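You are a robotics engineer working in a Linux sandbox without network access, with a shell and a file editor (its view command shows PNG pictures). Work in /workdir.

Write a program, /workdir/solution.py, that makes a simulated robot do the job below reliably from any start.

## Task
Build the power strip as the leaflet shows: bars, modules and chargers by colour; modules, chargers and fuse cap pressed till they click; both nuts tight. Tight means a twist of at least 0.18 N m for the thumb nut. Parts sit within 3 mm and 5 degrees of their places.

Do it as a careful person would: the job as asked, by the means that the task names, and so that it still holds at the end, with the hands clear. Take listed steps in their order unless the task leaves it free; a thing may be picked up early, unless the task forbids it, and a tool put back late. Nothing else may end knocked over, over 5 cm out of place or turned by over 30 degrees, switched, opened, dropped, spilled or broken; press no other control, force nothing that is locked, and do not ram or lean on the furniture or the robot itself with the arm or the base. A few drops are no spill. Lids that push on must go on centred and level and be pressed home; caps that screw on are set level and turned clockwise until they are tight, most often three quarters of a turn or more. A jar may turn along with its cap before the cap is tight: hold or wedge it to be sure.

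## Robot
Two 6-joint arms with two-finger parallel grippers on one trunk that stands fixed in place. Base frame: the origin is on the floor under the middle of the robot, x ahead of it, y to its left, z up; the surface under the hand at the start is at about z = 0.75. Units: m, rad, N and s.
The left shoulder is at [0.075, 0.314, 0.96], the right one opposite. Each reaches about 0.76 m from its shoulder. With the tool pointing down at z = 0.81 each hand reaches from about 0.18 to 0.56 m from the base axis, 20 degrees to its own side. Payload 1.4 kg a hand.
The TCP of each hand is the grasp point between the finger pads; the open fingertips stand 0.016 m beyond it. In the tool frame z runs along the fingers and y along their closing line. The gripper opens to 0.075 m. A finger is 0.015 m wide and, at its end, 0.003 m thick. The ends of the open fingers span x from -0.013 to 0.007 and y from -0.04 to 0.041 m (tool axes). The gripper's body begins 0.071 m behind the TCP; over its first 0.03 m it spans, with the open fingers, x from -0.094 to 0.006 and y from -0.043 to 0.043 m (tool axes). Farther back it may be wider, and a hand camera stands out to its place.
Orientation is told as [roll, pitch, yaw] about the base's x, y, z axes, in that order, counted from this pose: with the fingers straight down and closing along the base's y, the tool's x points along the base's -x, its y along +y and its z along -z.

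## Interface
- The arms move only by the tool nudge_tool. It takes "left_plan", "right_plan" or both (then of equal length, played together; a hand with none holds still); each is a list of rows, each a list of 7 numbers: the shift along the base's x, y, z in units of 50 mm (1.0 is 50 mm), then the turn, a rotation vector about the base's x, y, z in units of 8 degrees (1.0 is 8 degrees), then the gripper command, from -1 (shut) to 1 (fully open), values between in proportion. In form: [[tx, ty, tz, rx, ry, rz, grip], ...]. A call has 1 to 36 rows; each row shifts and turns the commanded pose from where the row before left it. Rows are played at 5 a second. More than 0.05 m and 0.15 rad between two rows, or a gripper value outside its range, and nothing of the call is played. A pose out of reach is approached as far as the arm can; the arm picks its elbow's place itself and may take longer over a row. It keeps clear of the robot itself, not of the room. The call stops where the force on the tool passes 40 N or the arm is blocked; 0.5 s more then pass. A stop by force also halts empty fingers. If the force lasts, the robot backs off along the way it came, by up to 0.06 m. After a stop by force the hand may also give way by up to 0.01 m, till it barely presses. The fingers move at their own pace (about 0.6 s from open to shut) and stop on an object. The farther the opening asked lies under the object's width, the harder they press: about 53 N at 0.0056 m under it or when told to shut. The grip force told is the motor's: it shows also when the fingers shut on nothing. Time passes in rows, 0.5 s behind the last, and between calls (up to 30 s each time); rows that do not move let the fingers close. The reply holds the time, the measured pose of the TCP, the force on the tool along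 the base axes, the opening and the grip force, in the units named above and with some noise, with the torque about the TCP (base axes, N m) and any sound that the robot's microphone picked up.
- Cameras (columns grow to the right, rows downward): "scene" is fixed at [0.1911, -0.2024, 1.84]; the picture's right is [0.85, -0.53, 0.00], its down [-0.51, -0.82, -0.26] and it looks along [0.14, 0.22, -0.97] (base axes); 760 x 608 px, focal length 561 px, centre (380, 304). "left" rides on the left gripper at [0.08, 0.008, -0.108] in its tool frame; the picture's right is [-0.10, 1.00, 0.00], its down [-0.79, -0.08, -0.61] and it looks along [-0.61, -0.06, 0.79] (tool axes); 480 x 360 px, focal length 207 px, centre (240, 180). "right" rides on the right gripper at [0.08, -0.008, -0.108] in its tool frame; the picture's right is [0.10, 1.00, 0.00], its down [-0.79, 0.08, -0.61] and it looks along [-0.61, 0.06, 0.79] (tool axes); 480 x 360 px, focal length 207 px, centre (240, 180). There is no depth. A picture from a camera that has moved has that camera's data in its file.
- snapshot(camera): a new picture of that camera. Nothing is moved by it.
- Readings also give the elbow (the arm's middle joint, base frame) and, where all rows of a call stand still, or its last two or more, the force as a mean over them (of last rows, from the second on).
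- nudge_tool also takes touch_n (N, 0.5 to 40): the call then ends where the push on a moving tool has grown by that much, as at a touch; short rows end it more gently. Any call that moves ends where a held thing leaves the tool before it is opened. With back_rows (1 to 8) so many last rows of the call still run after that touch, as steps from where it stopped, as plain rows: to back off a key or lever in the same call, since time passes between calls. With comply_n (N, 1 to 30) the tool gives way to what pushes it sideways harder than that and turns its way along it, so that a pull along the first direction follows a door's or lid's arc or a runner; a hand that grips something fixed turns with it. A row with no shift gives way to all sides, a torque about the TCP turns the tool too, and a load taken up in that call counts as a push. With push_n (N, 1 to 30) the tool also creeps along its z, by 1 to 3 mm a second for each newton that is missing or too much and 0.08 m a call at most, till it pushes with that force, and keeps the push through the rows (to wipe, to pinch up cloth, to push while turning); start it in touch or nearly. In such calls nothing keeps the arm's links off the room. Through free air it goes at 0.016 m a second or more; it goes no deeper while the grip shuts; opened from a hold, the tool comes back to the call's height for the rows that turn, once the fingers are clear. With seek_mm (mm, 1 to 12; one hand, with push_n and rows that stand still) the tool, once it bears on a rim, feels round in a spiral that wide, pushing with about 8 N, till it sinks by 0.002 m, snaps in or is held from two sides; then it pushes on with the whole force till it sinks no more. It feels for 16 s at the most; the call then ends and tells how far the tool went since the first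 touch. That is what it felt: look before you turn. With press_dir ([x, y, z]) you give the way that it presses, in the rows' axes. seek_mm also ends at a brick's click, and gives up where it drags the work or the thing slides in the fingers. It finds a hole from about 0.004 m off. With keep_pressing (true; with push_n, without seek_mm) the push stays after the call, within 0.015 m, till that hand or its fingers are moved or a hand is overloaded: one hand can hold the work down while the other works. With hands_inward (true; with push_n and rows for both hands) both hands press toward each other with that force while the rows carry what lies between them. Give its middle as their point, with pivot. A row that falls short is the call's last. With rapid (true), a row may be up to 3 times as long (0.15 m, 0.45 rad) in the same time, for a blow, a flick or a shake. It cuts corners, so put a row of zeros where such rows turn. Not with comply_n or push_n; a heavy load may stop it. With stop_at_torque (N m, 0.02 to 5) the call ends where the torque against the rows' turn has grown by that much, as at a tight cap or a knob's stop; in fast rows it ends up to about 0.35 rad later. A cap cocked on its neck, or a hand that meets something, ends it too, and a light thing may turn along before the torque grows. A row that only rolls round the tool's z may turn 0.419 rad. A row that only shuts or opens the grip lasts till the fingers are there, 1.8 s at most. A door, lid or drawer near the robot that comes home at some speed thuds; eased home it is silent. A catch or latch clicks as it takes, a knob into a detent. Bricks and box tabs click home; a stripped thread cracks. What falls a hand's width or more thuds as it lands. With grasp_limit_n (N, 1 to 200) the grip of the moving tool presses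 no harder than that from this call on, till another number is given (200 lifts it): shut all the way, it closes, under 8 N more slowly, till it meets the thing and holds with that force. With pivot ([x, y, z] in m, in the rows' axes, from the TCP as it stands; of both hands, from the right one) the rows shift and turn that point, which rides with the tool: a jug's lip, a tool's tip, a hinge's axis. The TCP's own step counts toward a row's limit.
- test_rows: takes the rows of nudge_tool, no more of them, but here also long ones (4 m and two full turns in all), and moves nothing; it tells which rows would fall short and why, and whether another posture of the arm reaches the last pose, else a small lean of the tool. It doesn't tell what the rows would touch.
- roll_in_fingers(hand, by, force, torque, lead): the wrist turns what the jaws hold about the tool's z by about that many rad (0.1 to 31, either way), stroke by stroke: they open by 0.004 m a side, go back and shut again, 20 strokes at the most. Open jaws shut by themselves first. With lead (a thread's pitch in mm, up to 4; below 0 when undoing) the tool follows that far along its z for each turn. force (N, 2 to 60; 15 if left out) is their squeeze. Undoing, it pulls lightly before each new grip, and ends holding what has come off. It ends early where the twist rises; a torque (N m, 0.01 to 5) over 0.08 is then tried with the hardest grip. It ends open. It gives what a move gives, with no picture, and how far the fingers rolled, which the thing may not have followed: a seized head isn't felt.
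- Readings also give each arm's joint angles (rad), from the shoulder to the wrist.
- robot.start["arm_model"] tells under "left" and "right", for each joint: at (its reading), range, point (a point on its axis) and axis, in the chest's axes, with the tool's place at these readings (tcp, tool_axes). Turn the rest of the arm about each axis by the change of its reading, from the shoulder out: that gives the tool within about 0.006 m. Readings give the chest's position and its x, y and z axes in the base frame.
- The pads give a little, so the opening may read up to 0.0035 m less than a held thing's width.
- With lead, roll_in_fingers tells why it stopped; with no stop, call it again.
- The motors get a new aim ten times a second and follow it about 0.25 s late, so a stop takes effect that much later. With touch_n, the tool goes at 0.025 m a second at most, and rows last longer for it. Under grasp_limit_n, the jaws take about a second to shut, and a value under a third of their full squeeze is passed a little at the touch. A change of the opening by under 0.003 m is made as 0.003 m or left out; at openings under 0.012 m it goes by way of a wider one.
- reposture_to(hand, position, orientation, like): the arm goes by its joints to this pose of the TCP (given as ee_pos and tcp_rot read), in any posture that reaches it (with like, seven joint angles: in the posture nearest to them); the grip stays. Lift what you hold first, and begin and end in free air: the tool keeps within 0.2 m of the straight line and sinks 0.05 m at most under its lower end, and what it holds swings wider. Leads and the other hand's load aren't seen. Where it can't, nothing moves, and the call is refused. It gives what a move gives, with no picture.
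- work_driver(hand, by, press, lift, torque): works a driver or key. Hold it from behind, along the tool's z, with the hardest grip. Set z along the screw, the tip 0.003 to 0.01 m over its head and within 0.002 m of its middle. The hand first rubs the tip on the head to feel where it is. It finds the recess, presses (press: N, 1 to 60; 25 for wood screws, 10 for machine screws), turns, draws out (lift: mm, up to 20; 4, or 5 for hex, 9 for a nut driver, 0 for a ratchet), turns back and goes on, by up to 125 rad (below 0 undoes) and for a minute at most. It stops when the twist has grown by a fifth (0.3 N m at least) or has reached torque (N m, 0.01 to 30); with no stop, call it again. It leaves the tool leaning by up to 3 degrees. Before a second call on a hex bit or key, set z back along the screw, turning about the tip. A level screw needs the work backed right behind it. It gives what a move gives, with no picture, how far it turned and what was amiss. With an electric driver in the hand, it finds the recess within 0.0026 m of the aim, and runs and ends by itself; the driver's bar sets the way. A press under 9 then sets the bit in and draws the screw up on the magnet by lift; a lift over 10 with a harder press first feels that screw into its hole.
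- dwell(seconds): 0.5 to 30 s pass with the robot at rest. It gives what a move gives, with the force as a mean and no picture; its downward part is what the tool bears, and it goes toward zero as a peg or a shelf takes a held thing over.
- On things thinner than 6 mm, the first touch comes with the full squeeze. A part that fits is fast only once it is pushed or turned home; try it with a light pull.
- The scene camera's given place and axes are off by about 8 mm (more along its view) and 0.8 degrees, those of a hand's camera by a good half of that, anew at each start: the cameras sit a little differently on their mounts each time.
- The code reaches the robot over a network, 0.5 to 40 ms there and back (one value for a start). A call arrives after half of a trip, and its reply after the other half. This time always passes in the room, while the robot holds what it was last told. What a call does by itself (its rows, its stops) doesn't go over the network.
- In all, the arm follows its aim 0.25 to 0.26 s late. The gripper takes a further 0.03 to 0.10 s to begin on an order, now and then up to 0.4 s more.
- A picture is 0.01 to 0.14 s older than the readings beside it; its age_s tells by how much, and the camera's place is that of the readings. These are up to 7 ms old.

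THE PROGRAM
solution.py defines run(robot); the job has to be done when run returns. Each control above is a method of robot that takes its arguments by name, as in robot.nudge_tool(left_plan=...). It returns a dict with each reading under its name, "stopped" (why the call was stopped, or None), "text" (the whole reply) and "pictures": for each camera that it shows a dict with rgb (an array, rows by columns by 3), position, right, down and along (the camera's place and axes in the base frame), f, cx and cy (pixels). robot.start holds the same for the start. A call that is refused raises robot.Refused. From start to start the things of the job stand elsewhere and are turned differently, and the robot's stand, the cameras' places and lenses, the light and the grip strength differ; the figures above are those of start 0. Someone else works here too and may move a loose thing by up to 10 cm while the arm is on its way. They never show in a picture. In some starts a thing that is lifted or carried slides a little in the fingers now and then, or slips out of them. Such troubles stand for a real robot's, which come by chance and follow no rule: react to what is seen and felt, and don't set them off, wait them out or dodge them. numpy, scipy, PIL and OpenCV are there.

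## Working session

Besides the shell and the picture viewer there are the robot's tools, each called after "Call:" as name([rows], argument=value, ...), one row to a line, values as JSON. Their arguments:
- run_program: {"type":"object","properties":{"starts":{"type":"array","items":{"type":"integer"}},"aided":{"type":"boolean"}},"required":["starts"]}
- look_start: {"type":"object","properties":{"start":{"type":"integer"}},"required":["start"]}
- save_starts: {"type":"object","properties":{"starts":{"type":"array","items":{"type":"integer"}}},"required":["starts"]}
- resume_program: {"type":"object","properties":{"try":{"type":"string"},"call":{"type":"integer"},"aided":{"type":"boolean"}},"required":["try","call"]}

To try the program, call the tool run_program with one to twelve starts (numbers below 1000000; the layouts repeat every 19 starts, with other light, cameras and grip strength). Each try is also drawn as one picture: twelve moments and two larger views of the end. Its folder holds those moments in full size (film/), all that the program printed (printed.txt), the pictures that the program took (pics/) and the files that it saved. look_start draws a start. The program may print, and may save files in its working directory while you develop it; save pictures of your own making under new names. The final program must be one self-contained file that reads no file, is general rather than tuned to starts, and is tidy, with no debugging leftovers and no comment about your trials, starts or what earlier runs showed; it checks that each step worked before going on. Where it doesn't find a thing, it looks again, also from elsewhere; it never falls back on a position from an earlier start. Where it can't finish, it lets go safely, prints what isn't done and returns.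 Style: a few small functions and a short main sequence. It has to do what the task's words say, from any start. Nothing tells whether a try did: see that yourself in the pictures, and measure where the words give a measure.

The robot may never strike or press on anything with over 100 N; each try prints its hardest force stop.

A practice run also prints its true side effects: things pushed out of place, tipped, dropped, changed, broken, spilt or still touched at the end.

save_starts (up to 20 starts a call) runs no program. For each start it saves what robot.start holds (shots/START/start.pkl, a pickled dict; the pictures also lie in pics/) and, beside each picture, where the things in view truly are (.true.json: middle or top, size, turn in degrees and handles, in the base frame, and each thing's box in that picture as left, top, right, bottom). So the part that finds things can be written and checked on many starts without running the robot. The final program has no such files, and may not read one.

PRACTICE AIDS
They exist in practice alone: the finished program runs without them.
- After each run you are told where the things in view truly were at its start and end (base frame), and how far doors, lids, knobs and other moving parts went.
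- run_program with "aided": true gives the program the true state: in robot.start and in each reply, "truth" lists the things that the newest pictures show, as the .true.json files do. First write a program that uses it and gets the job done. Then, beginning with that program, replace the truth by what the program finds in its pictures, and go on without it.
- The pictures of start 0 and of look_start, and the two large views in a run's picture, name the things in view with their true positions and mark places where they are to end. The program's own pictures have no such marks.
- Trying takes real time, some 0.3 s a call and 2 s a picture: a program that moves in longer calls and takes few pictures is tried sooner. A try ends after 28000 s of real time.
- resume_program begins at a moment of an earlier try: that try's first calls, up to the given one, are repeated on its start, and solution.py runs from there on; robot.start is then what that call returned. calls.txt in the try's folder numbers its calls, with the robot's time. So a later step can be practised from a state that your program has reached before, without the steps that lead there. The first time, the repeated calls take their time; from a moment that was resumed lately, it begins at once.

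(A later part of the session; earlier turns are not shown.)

```bash
cd /workdir && cat src/k_skills.py
```

```text
# ---------------------------------------------------------------- picking up and setting down

def backed(hand, height):
    """A tool pose drawn up along the fingers' faces."""
    return moved(hand, unit(Z - hand[2, 1] * hand[:3, 1]) * height)


def park(rig, arm):
    if not arm.held and size(gap(arm.where(), lookout(arm, *PARKED))[:3]) > 0.04:
        rig.follow(arm, route(rig.world, arm, lookout(arm, *PARKED)))


def travel(rig, arm, T):
    park(rig, rig.other(arm))
    rig.follow(arm, route(rig.world, arm, T), rest=2)


def distance(part, point):
    inside = apply(inv(part.where()), point)
    return size(inside - np.clip(inside, part.shape.low, part.shape.high))


def slips(part, eye=None):
    """How a part may have moved since it was last seen: it slides down and swings between the fingers, or is nudged on the table.

    Left out is what this eye could not tell: a hand sees its own bar edge on, the other one sees small parts
    from too far, and a shaded bar shows no ends."""
    if not isinstance(part.parent, Arm):
        return [] if part.parent else [np.diag(doubt((4, 4, 0), (0, 0, 1.5 if part.long else 6)) ** 2)]
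    slide = np.r_[part.parent.where()[2, :3] * [4 * MM, 0, 4 * MM], 0, 0, 0]
    swing = carried(PAD, part.local)[:, 4] * 6 * DEG
    if eye and (part.kind == "bar" if eye is part.parent else not part.long):
        return []
    if part.shape is SHADED_BAR:
        return [np.diag(doubt(0.2, 0.2) ** 2) + np.outer(swing, swing) / 4]
    return [np.diag(doubt((2 if part.long else 0.8, 0.3, 1.5), 0.5) ** 2) + np.outer(slide, slide) + np.outer(swing, swing)]


def look(rig, arm, *wanted):
    """Measures the wanted things and those near a hand in a new picture. Gives those that are where they should be.

    The fuse is too slim to be told from the fingers that hold it."""
    view, world = rig.view(arm), rig.world
    near = [p for p in world.parts if p.kind != "leaflet" and not (p.kind == "fuse" and p is arm.held)
            and (p in wanted or distance(p, arm.where()[:3, 3]) < 0.08)]
    for part in near:
        if part.shape is SHADED_BAR and part.parent is rig.other(arm):
            world.loosen(part, slips(part)[0] / 16)
    seen = [p for p in sorted(near, key=lambda p: p is not arm.held) if (world.see(arm, view, p, slips(p, arm)) or 0) >= p.proof]
    return seen + [part.parent for part in seen]


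def screened(arm):
    """Tells whether the robot's chest is in the way of a hand's camera."""
    return overhang(apply(arm.where(), SIGHT_LINE)) > 0.012


def sunk(world, part):
    """A part's pose, lowered onto whatever lies under it."""
    return raised(part.where(), -max(Relief(world, [part]).room(part.where()[None], part.shape.points, 0)[0], 0))


def view_from(rig, arm, T):
    arm.opening = OPEN
    travel(rig, arm, T)
    return rig.view(arm)


def examine(rig, part, record=0.6):
    """Looks at a dropped part from near by and from three sides. Tells whether it is there."""
    world, place, views = rig.world, apply(part.where(), part.shape.middle), []
    for side in (-80, 0, 80):
        posts = np.array([hand_pose(place + Z * height, side + yaw, pitch) @ shifted(z=-30)
                          for height in (0.03, 0.06) for yaw in (-25, 0, 25) for pitch in (-15, 5, 25, 45)])
        costs = hand_costs(rig.arms, Relief(world), raised(posts, -0.01), 0.06) + 50 * posts[:, 2, 3]
        if np.isfinite(costs.min()):
            views.append(view_from(rig, rig.arms[costs.min(1).argmin()], posts[costs.min(0).argmin()]))
    part.inspected, record = True, record - 0.15 * (part.kind == "fuse")
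    with world.looking_back():
        return not views or settle_on(world, views, part, with_tumbles(world, views, part, [(part.where(), doubt(2, 3))]), record)


def find_again(rig, part):
    """Looks for a part around where it was last, then from ever more places. After many failures it may lie on its side."""
    last, views = sunk(rig.world, part), []
    posts = [(arm, lookout(arm, *place)) for arm in rig.arms for place in other_lookouts()]
    posts.sort(key=lambda post: size(post[1][:3, 3] - last[:3, 3]))
    part.shape, part.inspected = SHAPES[part.name], False
    part.dropped = (part.dropped or len(part.failed) > 2) and last[0, 3] > 0 and not part.long
    for group, reach, record in ((posts[:4], 0.16, 0.6), (posts[4:8], 0.3, 0.55), (posts[8:], 0.3 if part.dropped else 2, 0.4)):
        views += [view_from(rig, *post) for post in sorted(group, key=lambda post: post[0].side)]
        if identify(rig, views, part, size(GRID - last[:2, 3]) < reach, [(last, doubt(mm, mm)) for mm in (2, 5, 10)]):
            if part.parent or not part.dropped or examine(rig, part, record):
                return
    part.parent, part.local = None, last
    raise Trouble("it was not found")


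def inspect(rig, arm, part):
    """Makes sure, from near by, that a part on its side does not lie the other way round."""
    part.inspected, before = True, part.where()
    if before[2, 2] < 0.5 and not part.long:
        guesses = [(T, lying_doubt(part, 4, 4)) for T in lookalikes(part, before)]
        views, known = [rig.view(arm)], rig.world.saved()
        if settle_on(rig.world, views, part, guesses) and size(gap(part.where(), before)[3:]) > 1:
            raise Trouble("it lies another way round")
        rig.world.restore(known)


def check_markings(rig, arm, module):
    """Makes sure that a module does not stand a quarter turn from how it was thought to."""
    view, T = rig.view(arm), inv(arm.where() @ arm.mount) @ module.where()
    if markings(view, module.shape, T @ turned(Z, 90)) > markings(view, module.shape, T) + 0.1:
        module.local = module.local @ turned(Z, 90)
        raise Trouble("it stands another way round")


def gape(world, part, hand, width):
    """How far the fingers can open around a part."""
    relief = Relief(world, [part])
    fitting = [extra for extra, margin in GAPES if relief.room(hand[None], fingers_at(width + extra), margin)[0] > 0]
    return min(width + max(fitting, default=GAPES[-1][0] + MM), OPEN)


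def let_go(rig, arm, part):
    arm.held = None
    rig.ease(arm)
    rig.grip(arm, gape(rig.world, part, arm.where(), arm.width + MM))
    rig.line(arm, backed(arm.where(), 0.045))


def approach(rig, arm, part, grasp, width):
    """Brings the open fingers around a part, looking at it on the way. The nearer finger keeps close to a flat bar's edge."""
    tips = apply(part.where() @ grasp, fingers_at(width + 0.025))[:, 2].min()
    clear = apply(part.where(), part.shape.corners)[:, 2].max() - tips + 6 * MM
    arm.opening = min(width + 0.025, OPEN)
    above = backed(part.where() @ grasp, clear + 0.02)
    travel(rig, arm, moved(above, X * overhang(apply(above, SIGHT_LINE))))
    if not part.inspected:
        inspect(rig, arm, part)
    for _ in range(2):
        if part not in look(rig, arm, part) and not screened(arm):
            rig.world.forget(part)
            raise Trouble("it is not where it was")
        if part.kind == "module" and not part.fallen():
            check_markings(rig, arm, part)
        arm.opening = gape(rig.world, part, part.where() @ grasp, width)
        hand = moved(part.where() @ grasp, X * (arm.opening / 2 - 12 * MM) * (width == BAR_HEIGHT))
        rig.reach(arm, backed(hand, clear), 1.5 * MM)
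    rig.reach(arm, hand, (2.5 if part.kind == "bar" else 1.2) * MM)
    if clear < 11 * MM:
        rig.line(arm, hand, press=3, learn=0)
        if width == BAR_HEIGHT and arm.where()[0, 3] > hand[0, 3] + 2 * MM:
            raise Trouble("a finger has come down on it")


def holds(arm):
    return arm.held and arm.width > max(arm.held_width - 5 * MM, 0.8 * MM)


def lever_out(rig, arm):
    """Levers a bar that is wedged in its rack up about its farther end, bit by bit till it lies flat between the pads."""
    end = -np.sign(inv(arm.held.local)[0, 3])
    pivot = arm.held.homes[-1] @ shifted(145 * end, 0, -9)
    hands = [pivot @ turned(Y, angle * end) @ inv(pivot) @ arm.where() for angle in np.arange(0, 19, 1.5)]
    for hand in hands:
        if arm.width > arm.held_width:
            rig.line(arm, moved(hand, X * 2 * (arm.width - arm.held_width)), 0.002, learn=0)
    rig.grip(arm, 0)
    lift(rig, arm, raised(hand, 0.01))


def lift(rig, arm, top):
    """Draws the held part up, ever harder if it sticks."""
    for pull in (0, 3, 6, 10, 15, 21):
        rig.line(arm, top, 0.006, press=-pull, learn=0)
        if arm.where()[2, 3] > top[2, 3] - 0.014:
            break
    else:
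        raise Trouble("it is stuck")
    if pull:
        rig.follow(arm, [arm.q], learn=0)


def pick(rig, arm, part, taken, held, width):
    world, giver, tips = rig.world, part.parent, not np.allclose(taken, held)
    part.taken, leans = part.where() @ taken, size(gap(taken, held)[3:]) > 14 * DEG
    approach(rig, arm, part, taken @ shifted(z=-6 * leans), width)
    if leans:
        rig.line(arm, part.where() @ taken, press=2, learn=0)
    look(rig, arm); told(part)  #D
    part.homes += [part.where()] * (giver not in rig.arms)
    for squeeze in (6,) if tips else (15, 200) if part.long and width != BAR_HEIGHT else (200,):
        rig.grip(arm, 0, squeeze)
    if not max(width - 4 * MM, MM) < arm.width < width + (6 if tips else 1.8 if part.kind == "bar" else 4) * MM:
        part.stuck += width == BAR_HEIGHT and bool(part.failed)
        raise Trouble("the fingers did not close on it")
    world.attach(part, arm, doubt((0.5, 4, 0.5), (40 if tips else 3, 1, 5)))
    world.expect(part, inv(held), doubt((50, 0.5, 50), (1, 50, 1)))
    arm.held, arm.held_width, part.shape = part, width, SHAPES[part.name]
    if giver in rig.arms:
        let_go(rig, giver, part)
    elif leans and arm.width > width:
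        lever_out(rig, arm)
    else:
        lift(rig, arm, raised(arm.where(), 0.03))
    if tips:
        rig.grip(arm, 0)
    if part not in look(rig, arm, part) and not ((part.long or part.kind == "fuse" or screened(arm)) and holds(arm)):
        raise Trouble("it is not held as it should be")
    told(part); note("in hand", gap(part.local, inv(held)), arm.width)  #D


def on_free_spots(rig, part, rests):
    """Poses at which a part rests in one of these ways, where it lies or where other parts lay."""
    spots = rig.spots + [part.where()[:2, 3]] * (part.parent is None)
    stops = np.concatenate([pose([*spot, 0]) @ turned(Z, yaw) @ rests for spot in spots for yaw in range(0, 360, 15)])
    return list(stops[Relief(rig.world, [part]).room(stops, part.shape.points[::3], 4) > -MM])


def free_stops(rig, part):
    """Poses at which a part can be left for a while; for the plate, farther out on its stand."""
    tipped = part.parent is None and part.tipped()
    if part.kind == "plate" and part.parent is None and part.where()[0, 3] < CHEST_HIGH[0] + 0.07:
        return [moved(part.where(), X * out) for out in (0.02, 0.026, 0.032)]
    if part.long or part.kind == "fuse" and not tipped:
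        return []
    return on_free_spots(rig, part, [lying(part.shape, pose(axes=part.where()[:3, :3])) if tipped else usual_rests(part)[-1]])


def set_down(rig, arm, T):
    part = arm.held
    travel(rig, arm, raised(T, 0.02) @ inv(part.local))
    look(rig, arm)
    with suppress(Trouble):
        rig.reach(arm, raised(T, 5 * MM) @ inv(part.local), 1.5 * MM)
    rig.line(arm, T @ inv(part.local), 0.004, press=1.5, learn=0)
    part.shape = SHAPES[part.name]
    rig.world.put(part, None, T, lying_doubt(part, 3, 4))
    let_go(rig, arm, part)


def shove(rig, arm, part, grasp):
    """Pushes a flat bar a little away from the robot, clear of any low thing on which the nearer finger would stand."""
    approach(rig, arm, part, grasp, BAR_HEIGHT)
    start = arm.where()
    outward = start[:3, 1] * np.sign(start[0, 1]) * [1, 1, 0]
    for way in np.arange(12, 50, 4) * MM:
        rig.follow(arm, [arm.joints_for(moved(start, outward * way))], press=1.5, learn=0)
        pushed = max(gap(arm.where(), start)[:3] @ outward - (arm.width - BAR_HEIGHT) / 2, 0)
        if pushed > 6 * MM:
            break
    rig.world.put(part, None, moved(part.where(), outward * pushed * 0.8), lying_doubt(part, 4, 4))
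    rig.follow(arm, [arm.q], press=1.5, learn=0)


def offer(rig, part):
    """Lifts a bar that lies flat by its edges and holds it up tilted, so that the other hand can take it by its faces."""
    T = part.where()
    side = 1 if T[1, 3] > 0 else -1
    lying_ahead = turned(Z, 90 * np.sign(T[1, 0]) - heading(T[:3, 0])) @ pose(axes=T[:3, :3])
    meeting = pose([0.35, -0.06 * side, 0.87]) @ turned(Z, -50 * side) @ turned(Y, -45) @ lying_ahead
    arm, grasp, _ = cheapest_way(rig.world, part, Grasps(part, [45 * side * np.sign(T[1, 0])]), [meeting], [])
    if not part.homes and T[0, 3] < 0.57:
        shove(rig, arm, part, grasp[0])
    pick(rig, arm, part, *grasp)
    travel(rig, arm, meeting @ inv(part.local))
    return Grasps(part, [-10 * side * np.sign(T[1, 0])])


LEANS = np.array([hand_pose(Z * 0, 0, pitch) for pitch in range(-40, 56, 5)])


def put_away(rig, arm):
    """Sets the held part down where it came from or on a free spot: upright, or else so that it can be taken to be turned on."""
    part, stands, relief = arm.held, arm.held.kind in FALLEN_HOLDS, Relief(rig.world, [arm.held])
    tilted = on_free_spots(rig, part, [lying(part.shape, lean @ part.local) for lean in LEANS]) if stands else []
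    alike = [other for other in rig.kit if other is part or other.fitted and other.kind == part.kind == "bar"]
    homes = [home for other in alike for home in other.homes]
    stops = np.array([*homes, *free_stops(rig, part), *tilted])
    hands, tilts = stops @ inv(part.local), stands * tilt(stops)
    costs = hand_costs([arm], relief, hands, arm.width, 0.02)[0] + 0.3 * tilts
    again = [hand_costs(rig.arms, relief, hands[tilts > 55] @ PAD @ turned(Y, pitch) @ inv(PAD), arm.width, 0.045)
             for pitch in (-65, 65)]
    costs[tilts > 55] += np.min(again, (0, 1)).clip(0, 15)
    set_down(rig, arm, stops[costs.argmin()] if np.isfinite(costs.min()) else sunk(rig.world, part))


def turn_up(rig, part):
    """Takes up a fallen part, turns it as near to upright as the hand can, and lets it tip the rest of the way."""
    grasps = Grasps(part)
    grasps.costs += 0.6 * tilt(LEANS[:, None] @ np.linalg.inv(grasps.held)).min(0)
    arm, grasp, _ = cheapest_way(rig.world, part, grasps, [part.where()], [])
    pick(rig, arm, part, *grasp)
    put_away(rig, arm)
    note("TURNED", part.name, tilt(part.where()))  #D
    if not examine(rig, part):
        find_again(rig, part)


def roomiest_step(relief, part):
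    """The short step over the table that frees a part best and brings it within easier reach."""
    steps, lowest = np.c_[disc(0.05), np.zeros((16, 4))], apply(part.where(), part.shape.corners)[:, 2].min()
    ends = [many_moved(raised(part.where(), TABLE - lowest), steps * share) for share in (0.5, 1)]
    crowding = sum(relief.room(end, part.shape.points, margin) < -4 * MM for end in ends for margin in (0, 4, 7, 12, 18))
    return steps[np.argmin(crowding + 300 * (ends[1][:, 0, 3] - 0.42) ** 2 + RANDOM.random(len(steps)))]


def drag(rig, part):
    """Draws a part that no hand can take aside, with the shut fingertips pressed on its top."""
    relief, above = Relief(rig.world, [part]), pose(apply(part.where(), part.shape.middle) + Z) @ DOWN
    top, step = above[:3, 3] - Z * part.shape.cast(inv(above) @ part.where(), Z[None])[0], roomiest_step(relief, part)
    hands = np.array([hand_pose(top, yaw, pitch) @ shifted(z=-16) for yaw in range(-120, 121, 15) for pitch in range(0, 56, 5)])
    costs = hand_costs(rig.arms, relief, hands, 0, 0.02)
    if np.isfinite(costs.min()):
        arm, hand = rig.arms[costs.min(1).argmin()], hands[costs.min(0).argmin()]
        arm.opening = 0
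        travel(rig, arm, raised(hand, 0.02))
        rig.reach(arm, raised(hand, 0.01), 2 * MM)
        for T in (hand, moved(hand, step)):
            rig.line(arm, T, 0.004, press=3, learn=0)
        part.parent, part.local = None, moved(part.where(), step)
        rig.line(arm, raised(arm.where(), 0.03))
        find_again(rig, part)


def lose(rig, part):
    """Notes that a part has left the hand. Right over its seat it has dropped into it; else it has to be looked for."""
    if part.seat is not None and size(offset(rig, part, part.seat)[:3] * [1, 1, 0.1]) < 4 * MM:
        _, _, depth, pushes = FITS[part.kind]
        return rig.world.put(part, rig.chassis, raised(part.seat, depth * MM * (len(pushes) > 1)), doubt((1, 1, 3), 2))
    part.dropped = True
    rig.world.attach(part, None, doubt(1, 1))
    rig.world.forget(part)


def measure_held(rig, arm):
    """Measures the held part anew; a small one that does not show has slid far down."""
    part = arm.held
    part.shape = SHAPES[part.name]
    rig.world.attach(part, arm, slips(part)[0] * part.long)
    if part not in look(rig, arm, part) and not (part.long or part.kind == "fuse"):
        rig.world.put(part, arm, inv(arm.where()) @ raised(part.where(), -0.014), slips(part)[0])
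        look(rig, arm, part)


def free_hands(rig, for_good=False):
    """Empties the hands after trouble; a part that cannot be left on the table is kept for another try at its seat."""
    for arm in rig.arms:
        part = arm.held
        if holds(arm):
            measure_held(rig, arm)
            if for_good or part.seat is None or free_stops(rig, part) or part.kind == "bar" and len(part.failed) % 3 == 0:
                put_away(rig, arm)
        elif part or arm.opening == 0:
            if part:
                lose(rig, part)
            let_go(rig, arm, part)


# ---------------------------------------------------------------- putting in place

# For each kind: its height in place, how far above that it meets a rim, and is past it (mm), and the pushes that seat it (N).
CLICK = [14, 22, 29, 34, 34]
TIGHT = 0.36
FITS = {"bar": (17, 20, 4, [5]), "deck": (28, 41, 31, [4]), "module": (33.1, 4, 3, CLICK), "block": (33, 36, 28, [4]),
        "plate": (53, 16, 3, [6]), "nut": (63, 6, 3, [2]), "fuse": (49, 16, 14.5, [14, 22, 30, 30]), "cap": (61, 12, 2.8, CLICK),
        "charger": (61.4, 16, 13, CLICK)}


def seats(part, end=0):
    """The poses on the chassis at which a part is in its place."""
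    colour = "black" if part.kind in ("fuse", "cap") else part.name.split()[0]
    x, y = (0, BARS[colour]) if part.kind == "bar" else (BAYS.get(colour, end * STUD), 0)
    yaws = range(0, 360, {"deck": 360, "nut": 15, "fuse": 15, "cap": 15}.get(part.kind, 180))
    rolls = (0, 180) if part.kind == "bar" else (0,)
    return [shifted(x, y, FITS[part.kind][0]) @ turned(Z, yaw) @ turned(X, roll) for yaw in yaws for roll in rolls]


def offset(rig, part, seat):
    return gap(inv(rig.chassis.where()) @ part.where(), seat)


def holding_at(rig, part, seat, step):
    """The tool pose that holds a part this step away from its seat."""
    return rig.chassis.where() @ moved(seat, np.array(step)) @ inv(part.local)


def post_watcher(rig, arm, part, seat):
    """Brings the free hand's camera to where it sees a part go into its seat from the side."""
    place, worker = (rig.chassis.where() @ seat)[:3, 3], apply(holding_at(rig, part, seat, Z * 0), BULK_POINTS)
    y = arm.side * max(place[1] * arm.side + (0.22 if part.long else 0.17), (worker[:, 1] * arm.side).max() + 0.125, -0.02)
    arm.opening = 0.02
    posts = np.array([hand_pose([place[0] + 0.03 - pitch * 2 * MM, y, 0.89], -10 * arm.side, pitch) for pitch in (5, 15, 25, 35)])
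    travel(rig, arm, posts[reach_costs(arm, posts).argmin()])
    return arm


def watch_strip(rig, eyes, part):
    """Measures a part over the strip, and makes sure that the strip is where it was, or finds where it has been moved."""
    before = rig.world.saved()
    for spread in (0, 10, 30, 60):
        rig.world.loosen(rig.chassis, doubt((spread, spread, 0), (0, 0, spread / 10)))
        if all(rig.chassis in look(rig, eye, part, rig.chassis) for eye in eyes[::-1]):
            return
        rig.world.restore(before)
    if not any(rig.chassis in look(rig, eye, rig.chassis) for eye in eyes):
        raise Trouble("the chassis is not where it was")


def height_over(rig, part, seat):
    """How far a part's higher end is over its seat."""
    step = offset(rig, part, seat)
    return step[2] + abs(step[4]) * 0.135 * part.long


def astray(rig, part, seat):
    """How far a part's farther end is beside its seat."""
    step = np.abs(offset(rig, part, seat))
    return step[1] + step[5] * 0.135 * part.long


def press_home(rig, arm, eyes, seat, pushes):
    """Pushes the held part down ever harder. Tells whether it snapped in or, if it is not meant to, got all the way down."""
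    rig.line(arm, holding_at(rig, arm.held, seat, Z * 0), 0.005, press=1, learn=0)
    note("  off", offset(rig, arm.held, seat))  #D
    for push in pushes:
        if rig.follow(arm, [arm.q], rest=3, press=push, learn=0) or "snap" in rig.heard:
            break
    lowest = height_over(rig, arm.held, seat)
    for ease in (3, 0.5)[push < 10:]:
        rig.follow(arm, [arm.q], press=ease, learn=0)
    rebound = max(height_over(rig, arm.held, seat) - lowest, 0) * (arm.held.kind == "bar")
    rig.world.loosen(rig.chassis, doubt((1, 1, 0), (0, 0, 0.3)))
    for eye in eyes * (pushes is not CLICK):
        look(rig, eye, arm.held, rig.chassis)
    note("PRESSED", "snap" in rig.heard, push, offset(rig, arm.held, seat))  #D
    return "snap" in rig.heard if pushes is CLICK else height_over(rig, arm.held, seat) - rebound < 4 * MM


def shake(rig, arm, start):
    """Rubs a part that is caught on the studs to and fro, in ever new directions, while it presses lightly."""
    angles = start + np.arange(7) * 154 * DEG
    rig.follow(arm, [arm.q + arm.strain(4 * np.r_[np.cos(a), np.sin(a), 0, 0, 0, 0]) for a in angles] + [arm.q], press=2, learn=0)
    rig.world.loosen(rig.chassis, doubt((1, 1, 0), (0, 0, 0.3)))


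def search_step(rig, part, misses):
    """Where to try after so many misses: along a spiral that is as wide as the part's place is uncertain."""
    slopes = rig.world.relative(part, rig.chassis)[1][:2]
    stride = np.linalg.cholesky(slopes @ rig.world.cov @ slopes.T / 6 + np.eye(2) * (0.35 * MM) ** 2)
    return stride @ [np.cos(2.4 * misses), np.sin(2.4 * misses)] * np.sqrt(max(misses - 1, 0) * (1 + len(part.failed)))


def work_in(rig, arm, eyes, seat):
    """Lowers the held part into its seat; where it lands on a rim, it is lifted and tried at a new spot."""
    part, misses, stalls, last = arm.held, 0, 0, np.inf
    _, rim, depth, pushes = FITS[part.kind]
    hosts = [p for p in rig.kit if p.kind == "module" and p.fitted and abs(p.seat[0, 3] - seat[0, 3]) < part.shape.high[0]]
    seat = moved(seat, sum([offset(rig, host, host.seat)[:3] / len(hosts) for host in hosts], Z * 0) * [1, 1, 0])
    while misses < 14:
        felt = height_over(rig, part, seat)
        for eye in eyes:
            look(rig, eye, part, rig.chassis, *hosts)
        height = height_over(rig, part, seat)
        stalls = 0 if max(felt, height) < last - MM else stalls + 1
        inside = height < depth * MM or "snap" in rig.heard
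        if inside and press_home(rig, arm, eyes, seat, pushes):
            return
        blocked = bool(inside or stalls > 1 or stalls and arm.force[2] > 1.8)
        misses, depth = misses + blocked, max(height / MM - 1, 3 * (pushes is not CLICK)) if inside else depth + 0.3 * blocked
        if blocked and part.kind == "bar" and height > 15 * MM:
            seat = moved(seat, X * np.clip(offset(rig, part, seat)[4] / DEG * 3, -1.7, 1.7) * MM)
        rise = 5 * MM if blocked else -max((4 + 3 * stalls) * MM, 0.6 * (height - rim * MM))
        aside = search_step(rig, part, misses)
        if blocked and part.kind == "plate" and height < 13 * MM and misses % 4:
            shake(rig, arm, misses)
        else:
            rig.follow(arm, arm.joints_for([holding_at(rig, part, seat, [*aside, height + rise * share]) for share in (0.5, 1)]),
                       learn=0.5 if height + rise > (rim + 2) * MM else np.array([0.4, 0.4, 0, 0, 0, 0.4]) * (not stalls))
        last = np.inf if blocked else height
        note("  off", round(height * 1e3, 1), offset(rig, part, seat), aside * 1e3, blocked, arm.force)  #D
    raise Trouble("it does not go in")


def sits(rig, eyes, part, seat):
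    """Tells whether a part that has been let go shows in its seat."""
    if part.kind == "fuse":
        rig.world.put(part, rig.chassis, seat, doubt(1, 2))
    seen = any([part in look(rig, eye, part) for eye in eyes])
    note("PLACED", part.name, seen, offset(rig, part, seat)); told(part); told(rig.chassis)  #D
    off = np.hypot(astray(rig, part, seat), 0.75 * offset(rig, part, seat)[2])
    return seen and off < (2.4 if part.kind == "bar" else 3.3) * MM


def fit(rig, arm, part, seat):
    """Puts the held part into its seat, lets go, and checks that it has stayed there."""
    inject(rig, arm, part, holding_at(rig, part, seat, Z * (FITS[part.kind][1] + 25) * MM))  #D
    travel(rig, arm, holding_at(rig, part, seat, Z * (FITS[part.kind][1] + 25) * MM))
    eyes, rig.heard = [arm, post_watcher(rig, rig.other(arm), part, seat)], ""
    keep("over " + part.name, rig)  #D
    watch_strip(rig, eyes, part)
    if part.kind == "bar":
        part.shape, part.measured_in = SHADED_BAR, None
    work_in(rig, arm, eyes, seat)
    if part.kind == "bar" and astray(rig, part, seat) > 2 * MM:
        raise Trouble("it has missed its clips")
    part.fitted = FITS[part.kind][3] is CLICK
    rig.world.attach(part, rig.chassis, doubt(1.5, 2))
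    let_go(rig, arm, part)
    if not (sits(rig, eyes, part, seat) or part.fitted):
        raise Trouble("it does not sit in its place")
    spins = part.kind in ("nut", "fuse", "cap")
    rig.world.expect(part, seat, doubt(1, (0.3, 0.3, 30)) if spins else doubt((1, 0.8, 0.3), (0.3, 0.3, 1)))
    part.fitted = True


def twist_home(rig, arm):
    """Twists ever harder; tells whether what is held withstands the twist of a tight nut."""
    for twist in np.arange(0.5, 1.5, 0.1):
        rig.follow(arm, [arm.q], rest=2, press=2, twist=twist, learn=0)
        if arm.torque[2] > TIGHT:
            return True
    return False


def tighten(rig, nut):
    """Screws a nut down by quarter turns till it is tight."""
    stroke = np.array([turned(Z, -angle) for angle in np.arange(0, 106, 7.5)])
    grasps = np.array([shifted(z=8) @ turned(Z, yaw) @ turned(Y, -pitch) @ DOWN @ inv(PAD)
                       for yaw in np.arange(22.5, 360, 45) for pitch in range(-10, 41, 5)])
    costs = np.array([reach_costs(arm, nut.where() @ stroke[:, None] @ grasps, 0.01).clip(0, 99).mean(0) for arm in rig.arms])
    arm, grasp = rig.arms[costs.min(1).argmin()], grasps[costs.min(0).argmin()]
    approach(rig, arm, nut, grasp, 26.4 * MM)
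    joints, opening = arm.joints_for(nut.where() @ stroke[:13] @ grasp), arm.opening
    rig.world.put(nut, rig.chassis, raised(nut.seat, -5.5 * MM), doubt((0.5, 0.5, 2), (0.3, 0.3, 15)))
    for _ in range(50):
        rig.grip(arm, 0)
        nut.strokes += 1
        if rig.follow(arm, joints[1:], press=2, learn=0, stop_at_torque=0.15) and twist_home(rig, arm):
            rig.follow(arm, [arm.q], learn=0)
            note("TIGHT", _, arm.torque[2])  #D
            if nut.strokes < 12:
                raise Trouble("it jams on its thread")
            return let_go(rig, arm, nut)
        rig.grip(arm, opening)
        rig.follow(arm, joints[size(joints - arm.q).argmin()::-1], learn=0.3)
    nut.fitted = False
    raise Trouble("it does not get tight")


def fetch(rig, part, places):
    """Takes a part up so that it can be brought to one of its places, if need be after setting it down and taking it anew."""
    part.seat, part.fitted = None, False
    for _ in range(6):
        if part.fallen():
            turn_up(rig, part)
            continue
        grasps = offer(rig, part) if part.kind == "bar" and part.tipped() else Grasps(part)
        stops = free_stops(rig, part)
        arm, grasp, index = cheapest_way(rig.world, part, grasps, [rig.chassis.where() @ seat for seat in places], stops)
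        pick(rig, arm, part, *grasp)
        if index < len(places):
            return places[index]
        set_down(rig, arm, stops[index - len(places)])
    raise Trouble("it cannot be taken the right way round")
```

View /workdir/runs/070_start50/film.png

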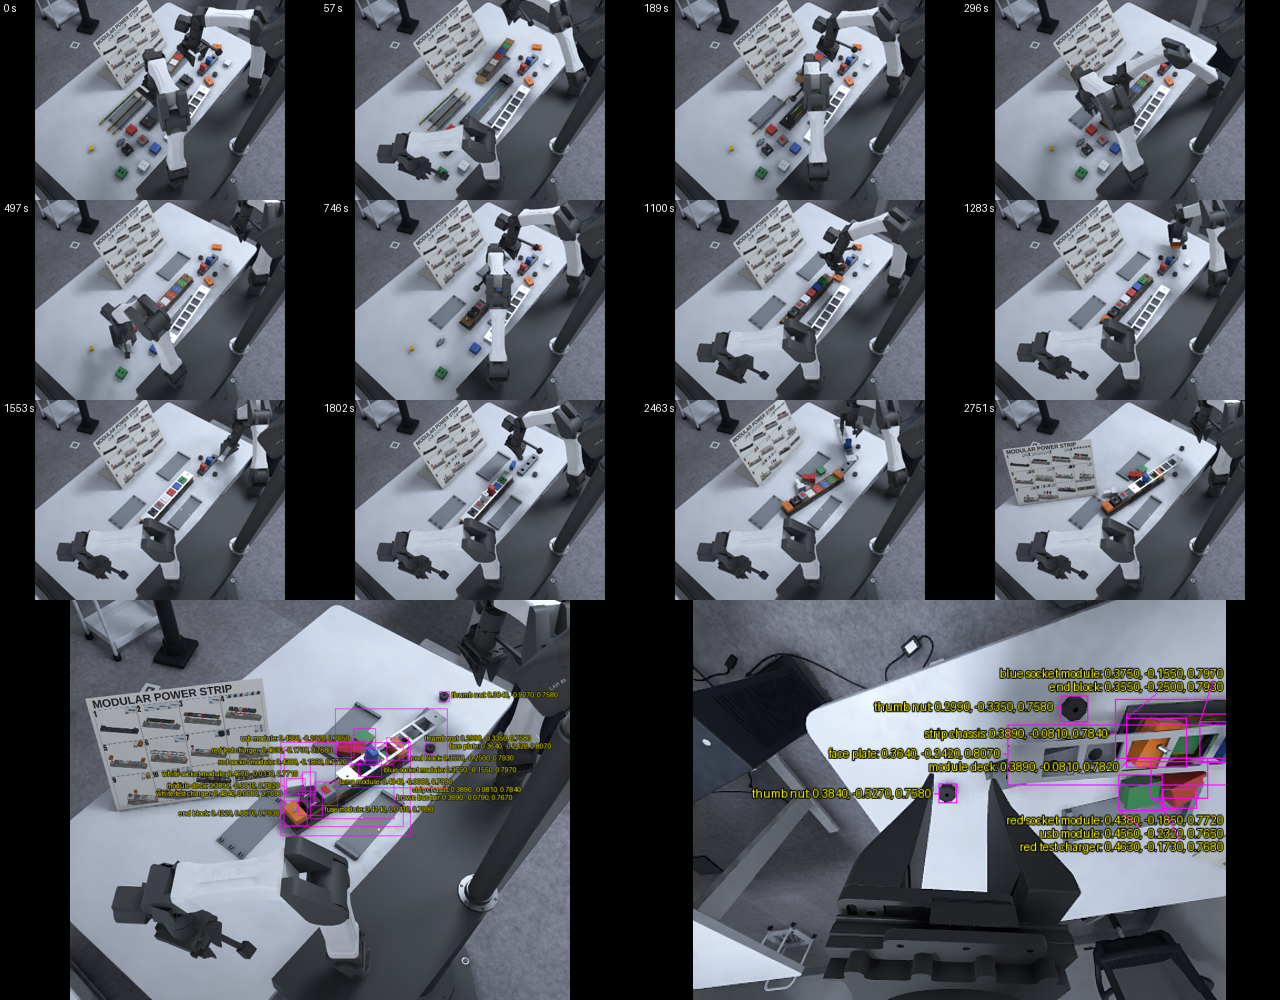

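```bash
cd /workdir && cat runs/070_start50/printed.txt | tail -30 | cut -c1-200; cat st; ./st 070_start50 'DROP white charger' 90 'zzzz' 170
```

```text
SystemError: experiment
#!/bin/bash
# st RUN 'start regex' nlines [exclude] [width]
sed -n "/$2/,\$p" /workdir/runs/$1*/log.txt | grep -v -E "${4:-^see|shot|miss|route|KEEP}" | head -${3:-40} | sed -E "s/'size': \[[^]]*\], //; s/, 'foot_top_z': \[[^]]*\]//; s/'centre': //; s/ +/ /g; s/\[ /[/g; s/'grasp_limit_n'/G/; s/; the commanded pose is now the measured one//" | cut -c1-${5:-200}
DROP white charger 5 34 [335.1 -372.8 843.8] on chassis [344.9 -68.6 93.9] 0.0
 TRUE white charger est [342.5 -384.5 846.6] 3.0 true {[0.323, -0.417, 0.761], 'yaw': 93.0, 'tilt': 90}
#993 shot 481 right
 TRUE white charger est [342.5 -384.5 846.6] 3.0 true {[0.323, -0.417, 0.761], 'yaw': 93.0, 'tilt': 90}
TROUBLE white charger: dropped 
KEEP 993 trouble RSS 322 cpu 467
#994 1475.9 r 2 {G: 200} at [350.2 -400.8 856.8] lag [1.4 1. 1.6] F [-0.2 0.3 -0.5] w 15.1
#995 1477.5 r 5 at [339.7 -408. 899.9] lag [-0.2 -1.5 3.8] F [-0.1 0.5 -0.9] w 15.1
route right 11 0.0 0.0827
#996 1480.7 r 13 at [277.6 -287.4 909.5] lag [0.4 0.4 0.3] F [1.1 -0.4 0.1] w 74.9
#997 shot 482 right
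route right 8 0.0 0.1282
#998 1483.4 r 10 at [283.4 -444. 929. ] lag [0.7 -0.6 1. ] F [-0.7 0.6 -0.4] w 74.9
#999 shot 483 right
route right 10 0.0 0.1466
#1000 1486.4 r 12 at [411.7 -473.6 935.2] lag [3.4 1.5 -0.6] F [-2.2 0.6 -0.8] w 74.9
#1001 shot 484 right
route right 10 0.0 0.1377
#1002 1489.5 r 12 at [423.5 -262.1 928.4] lag [-0.5 1.6 2.2] F [1.5 -0. 0.1] w 74.9
#1003 shot 485 right
discover white charger [0.27, 0.27, 0.25, 0.24, 0.22]
discover white charger [0.53, 0.47, 0.33, 0.31, 0.29]
discover white charger [0.33, 0.32, 0.32, 0.31, 0.3]
discover white charger [0.27, 0.27, 0.27, 0.26, 0.24]
discover white charger [0.28, 0.28, 0.28, 0.25, 0.25]
see right white charger 59 0.18 False [0. 0. 0. 0. 0. 0.]
see right white charger 85 0.29 False [0. 0. 0. 0. 0. 0.]
guess white charger [335.1 -372.8 818.4] [-0.9 0.3 0.2] 0.2232
see right white charger 59 0.09 False [0. 0. 0. 0. 0. 0.]
see right white charger 85 0.35 False [0. 0. 0. 0. 0. 0.]
guess white charger [335.1 -372.8 818.4] [-0.9 0.3 0.2] 0.1765
see right white charger 59 0.29 False [0. 0. 0. 0. 0. 0.]
see right white charger 85 0.29 False [0. 0. 0. 0. 0. 0.]
guess white charger [335.1 -372.8 818.4] [-0.9 0.3 0.2] 0.1964
see right white charger 66 0.27 False [0. 0. 0. 0. 0. 0.]
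see right white charger 102 0.23 False [0. 0. 0. 0. 0. 0.]
guess white charger [347.5 -275. 770. ] [0. 0. 1.] 0.2504
see right white charger 108 0.25 False [0. 0. 0. 0. 0. 0.]
see right white charger 133 0.27 False [0. 0. 0. 0. 0. 0.]
guess white charger [287.5 -412.5 770. ] [0. 0. 1.] 0.2601
see right white charger 126 0.42 False [5.3 4.2 1.9 -0.1 -5.5 9.9]
see right white charger 134 0.35 False [5.3 2.5 3.2 -0.3 0.2 -0.1]
guess white charger [302.5 -382.5 770. ] [0. 0. 1.] 0.3847
see right white charger 119 0.57 False [2. 17.6 10.4 -0.2 -5.2 9.4]
see right white charger 135 0.13 False [0. 0. 0. 0. 0. 0.]
guess white charger [287.5 -442.5 770. ] [0. 0. 1.] 0.3497
see right white charger 106 0.05 False [0. 0. 0. 0. 0. 0.]
see right white charger 144 0.2 False [0. 0. 0. 0. 0. 0.]
guess white charger [410. -237.5 770. ] [0. 0. 1.] 0.1258
see right white charger 148 0.72 False [0.7 2.4 1.4 0. -1. 1.4]
see right white charger 187 0.63 False [-1.3 1.3 -0.1 -0.3 -0.8 0.3]
guess white charger [320. -405. 761.] [-1. 0. 0.] 0.6747
see right white charger 150 0.65 False [0.1 0.6 0.3 -0.1 -3.6 6.1]
see right white charger 163 0.52 False [-1. 1. -0.2 -0.1 -0.4 -0. ]
see right white charger 35 0.56 False [-0.1 -2.8 -3.6 0.2 -0. 0.1]
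guess white charger [327.8 -448.3 761. ] [-1. 0. 0.] 0.5782
see right white charger 150 0.65 False [1.7 1. 0.6 -0.1 -3.2 5.5]
see right white charger 163 0.52 False [-0.9 1. -0.1 -0.1 -0.4 -0. ]
see right white charger 35 0.56 False [-0.1 -2.8 -3.6 0.2 0. 0.1]
guess white charger [327.5 -450. 761. ] [-1. 0. 0.] 0.5782
see right white charger 148 0.71 False [2.4 2.3 1.4 0. -0.7 0.9]
see right white charger 187 0.62 False [-1.1 1.2 -0.1 -0.3 -0.8 0.3]
guess white charger [320.3 -406.6 761. ] [-1. 0. 0.] 0.6651
see right white charger 136 0.79 False [-0.7 -1.4 0.2 3.6 -3.1 5.2]
see right white charger 175 0.72 False [3.1 0.1 5.9 -1.7 -0.5 0.1]
guess white charger [322.5 -405. 766.5] [0. 1. 0.] 0.7242
see right white charger 141 0.65 False [1.1 -5.4 -1.9 1.9 -0.2 5.6]
see right white charger 153 0.56 False [2.3 -0.2 5.6 -2.6 -0.6 0.2]
guess white charger [329.4 -448.5 766.5] [0. 1. 0.] 0.5786
see right white charger 134 0.79 False [-2.5 9.6 5.7 3.6 1.7 -2.4]
see right white charger 175 0.71 False [3.4 0.1 6.4 -1.3 -0.5 0. ]
guess white charger [310. -405. 766.5] [0. 1. 0.] 0.7184
see right white charger 141 0.68 False [-0.6 11.8 6.6 1.7 5.1 -1.9]
see right white charger 152 0.54 False [2.7 -0.2 6.4 -2.3 -0.9 0.1]
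guess white charger [310. -449. 766.5] [0. 1. 0.] 0.5794
see right white charger 165 0.56 False [-1.4 -3.3 0.8 8. 7.3 -15. ]
see right white charger 176 0.22 False [0. 0. 0. 0. 0. 0.]
see right white charger 19 0.77 False [2.4 0.7 2.9 0.1 0.3 -0.4]
guess white charger [302.5 -435. 766.5] [0. 1. 0.] 0.4875
see right white charger 151 0.36 False [9.6 -6.1 -3.6 -1.1 -5.3 12.2]
see right white charger 148 0.42 False [0.4 -1.1 2.4 -1.8 0.2 0.6]
see right white charger 33 0.33 False [0. 0. 0. 0. 0. 0.]
guess white charger [344.4 -448.4 766.5] [0. 1. 0.] 0.342
see right white charger 148 0.35 False [-9.8 -9.5 -4.8 -0.7 -2.3 5.6]
see right white charger 27 0.59 False [0.6 2.8 13. 4.5 0.9 0.7]
see right white charger 142 0.39 False [-0.1 -4.4 0.3 1.3 0.1 -0.1]
guess white charger [332.5 -292.5 766.5] [0. 1. 0.] 0.4141
see right white charger 130 0.28 False [0. 0. 0. 0. 0. 0.]
see right white charger 45 0.4 False [-5.7 -1.5 -1.8 -0.9 -3.1 4.9]
see right white charger 154 0.18 False [0. 0. 0. 0. 0. 0.]
```

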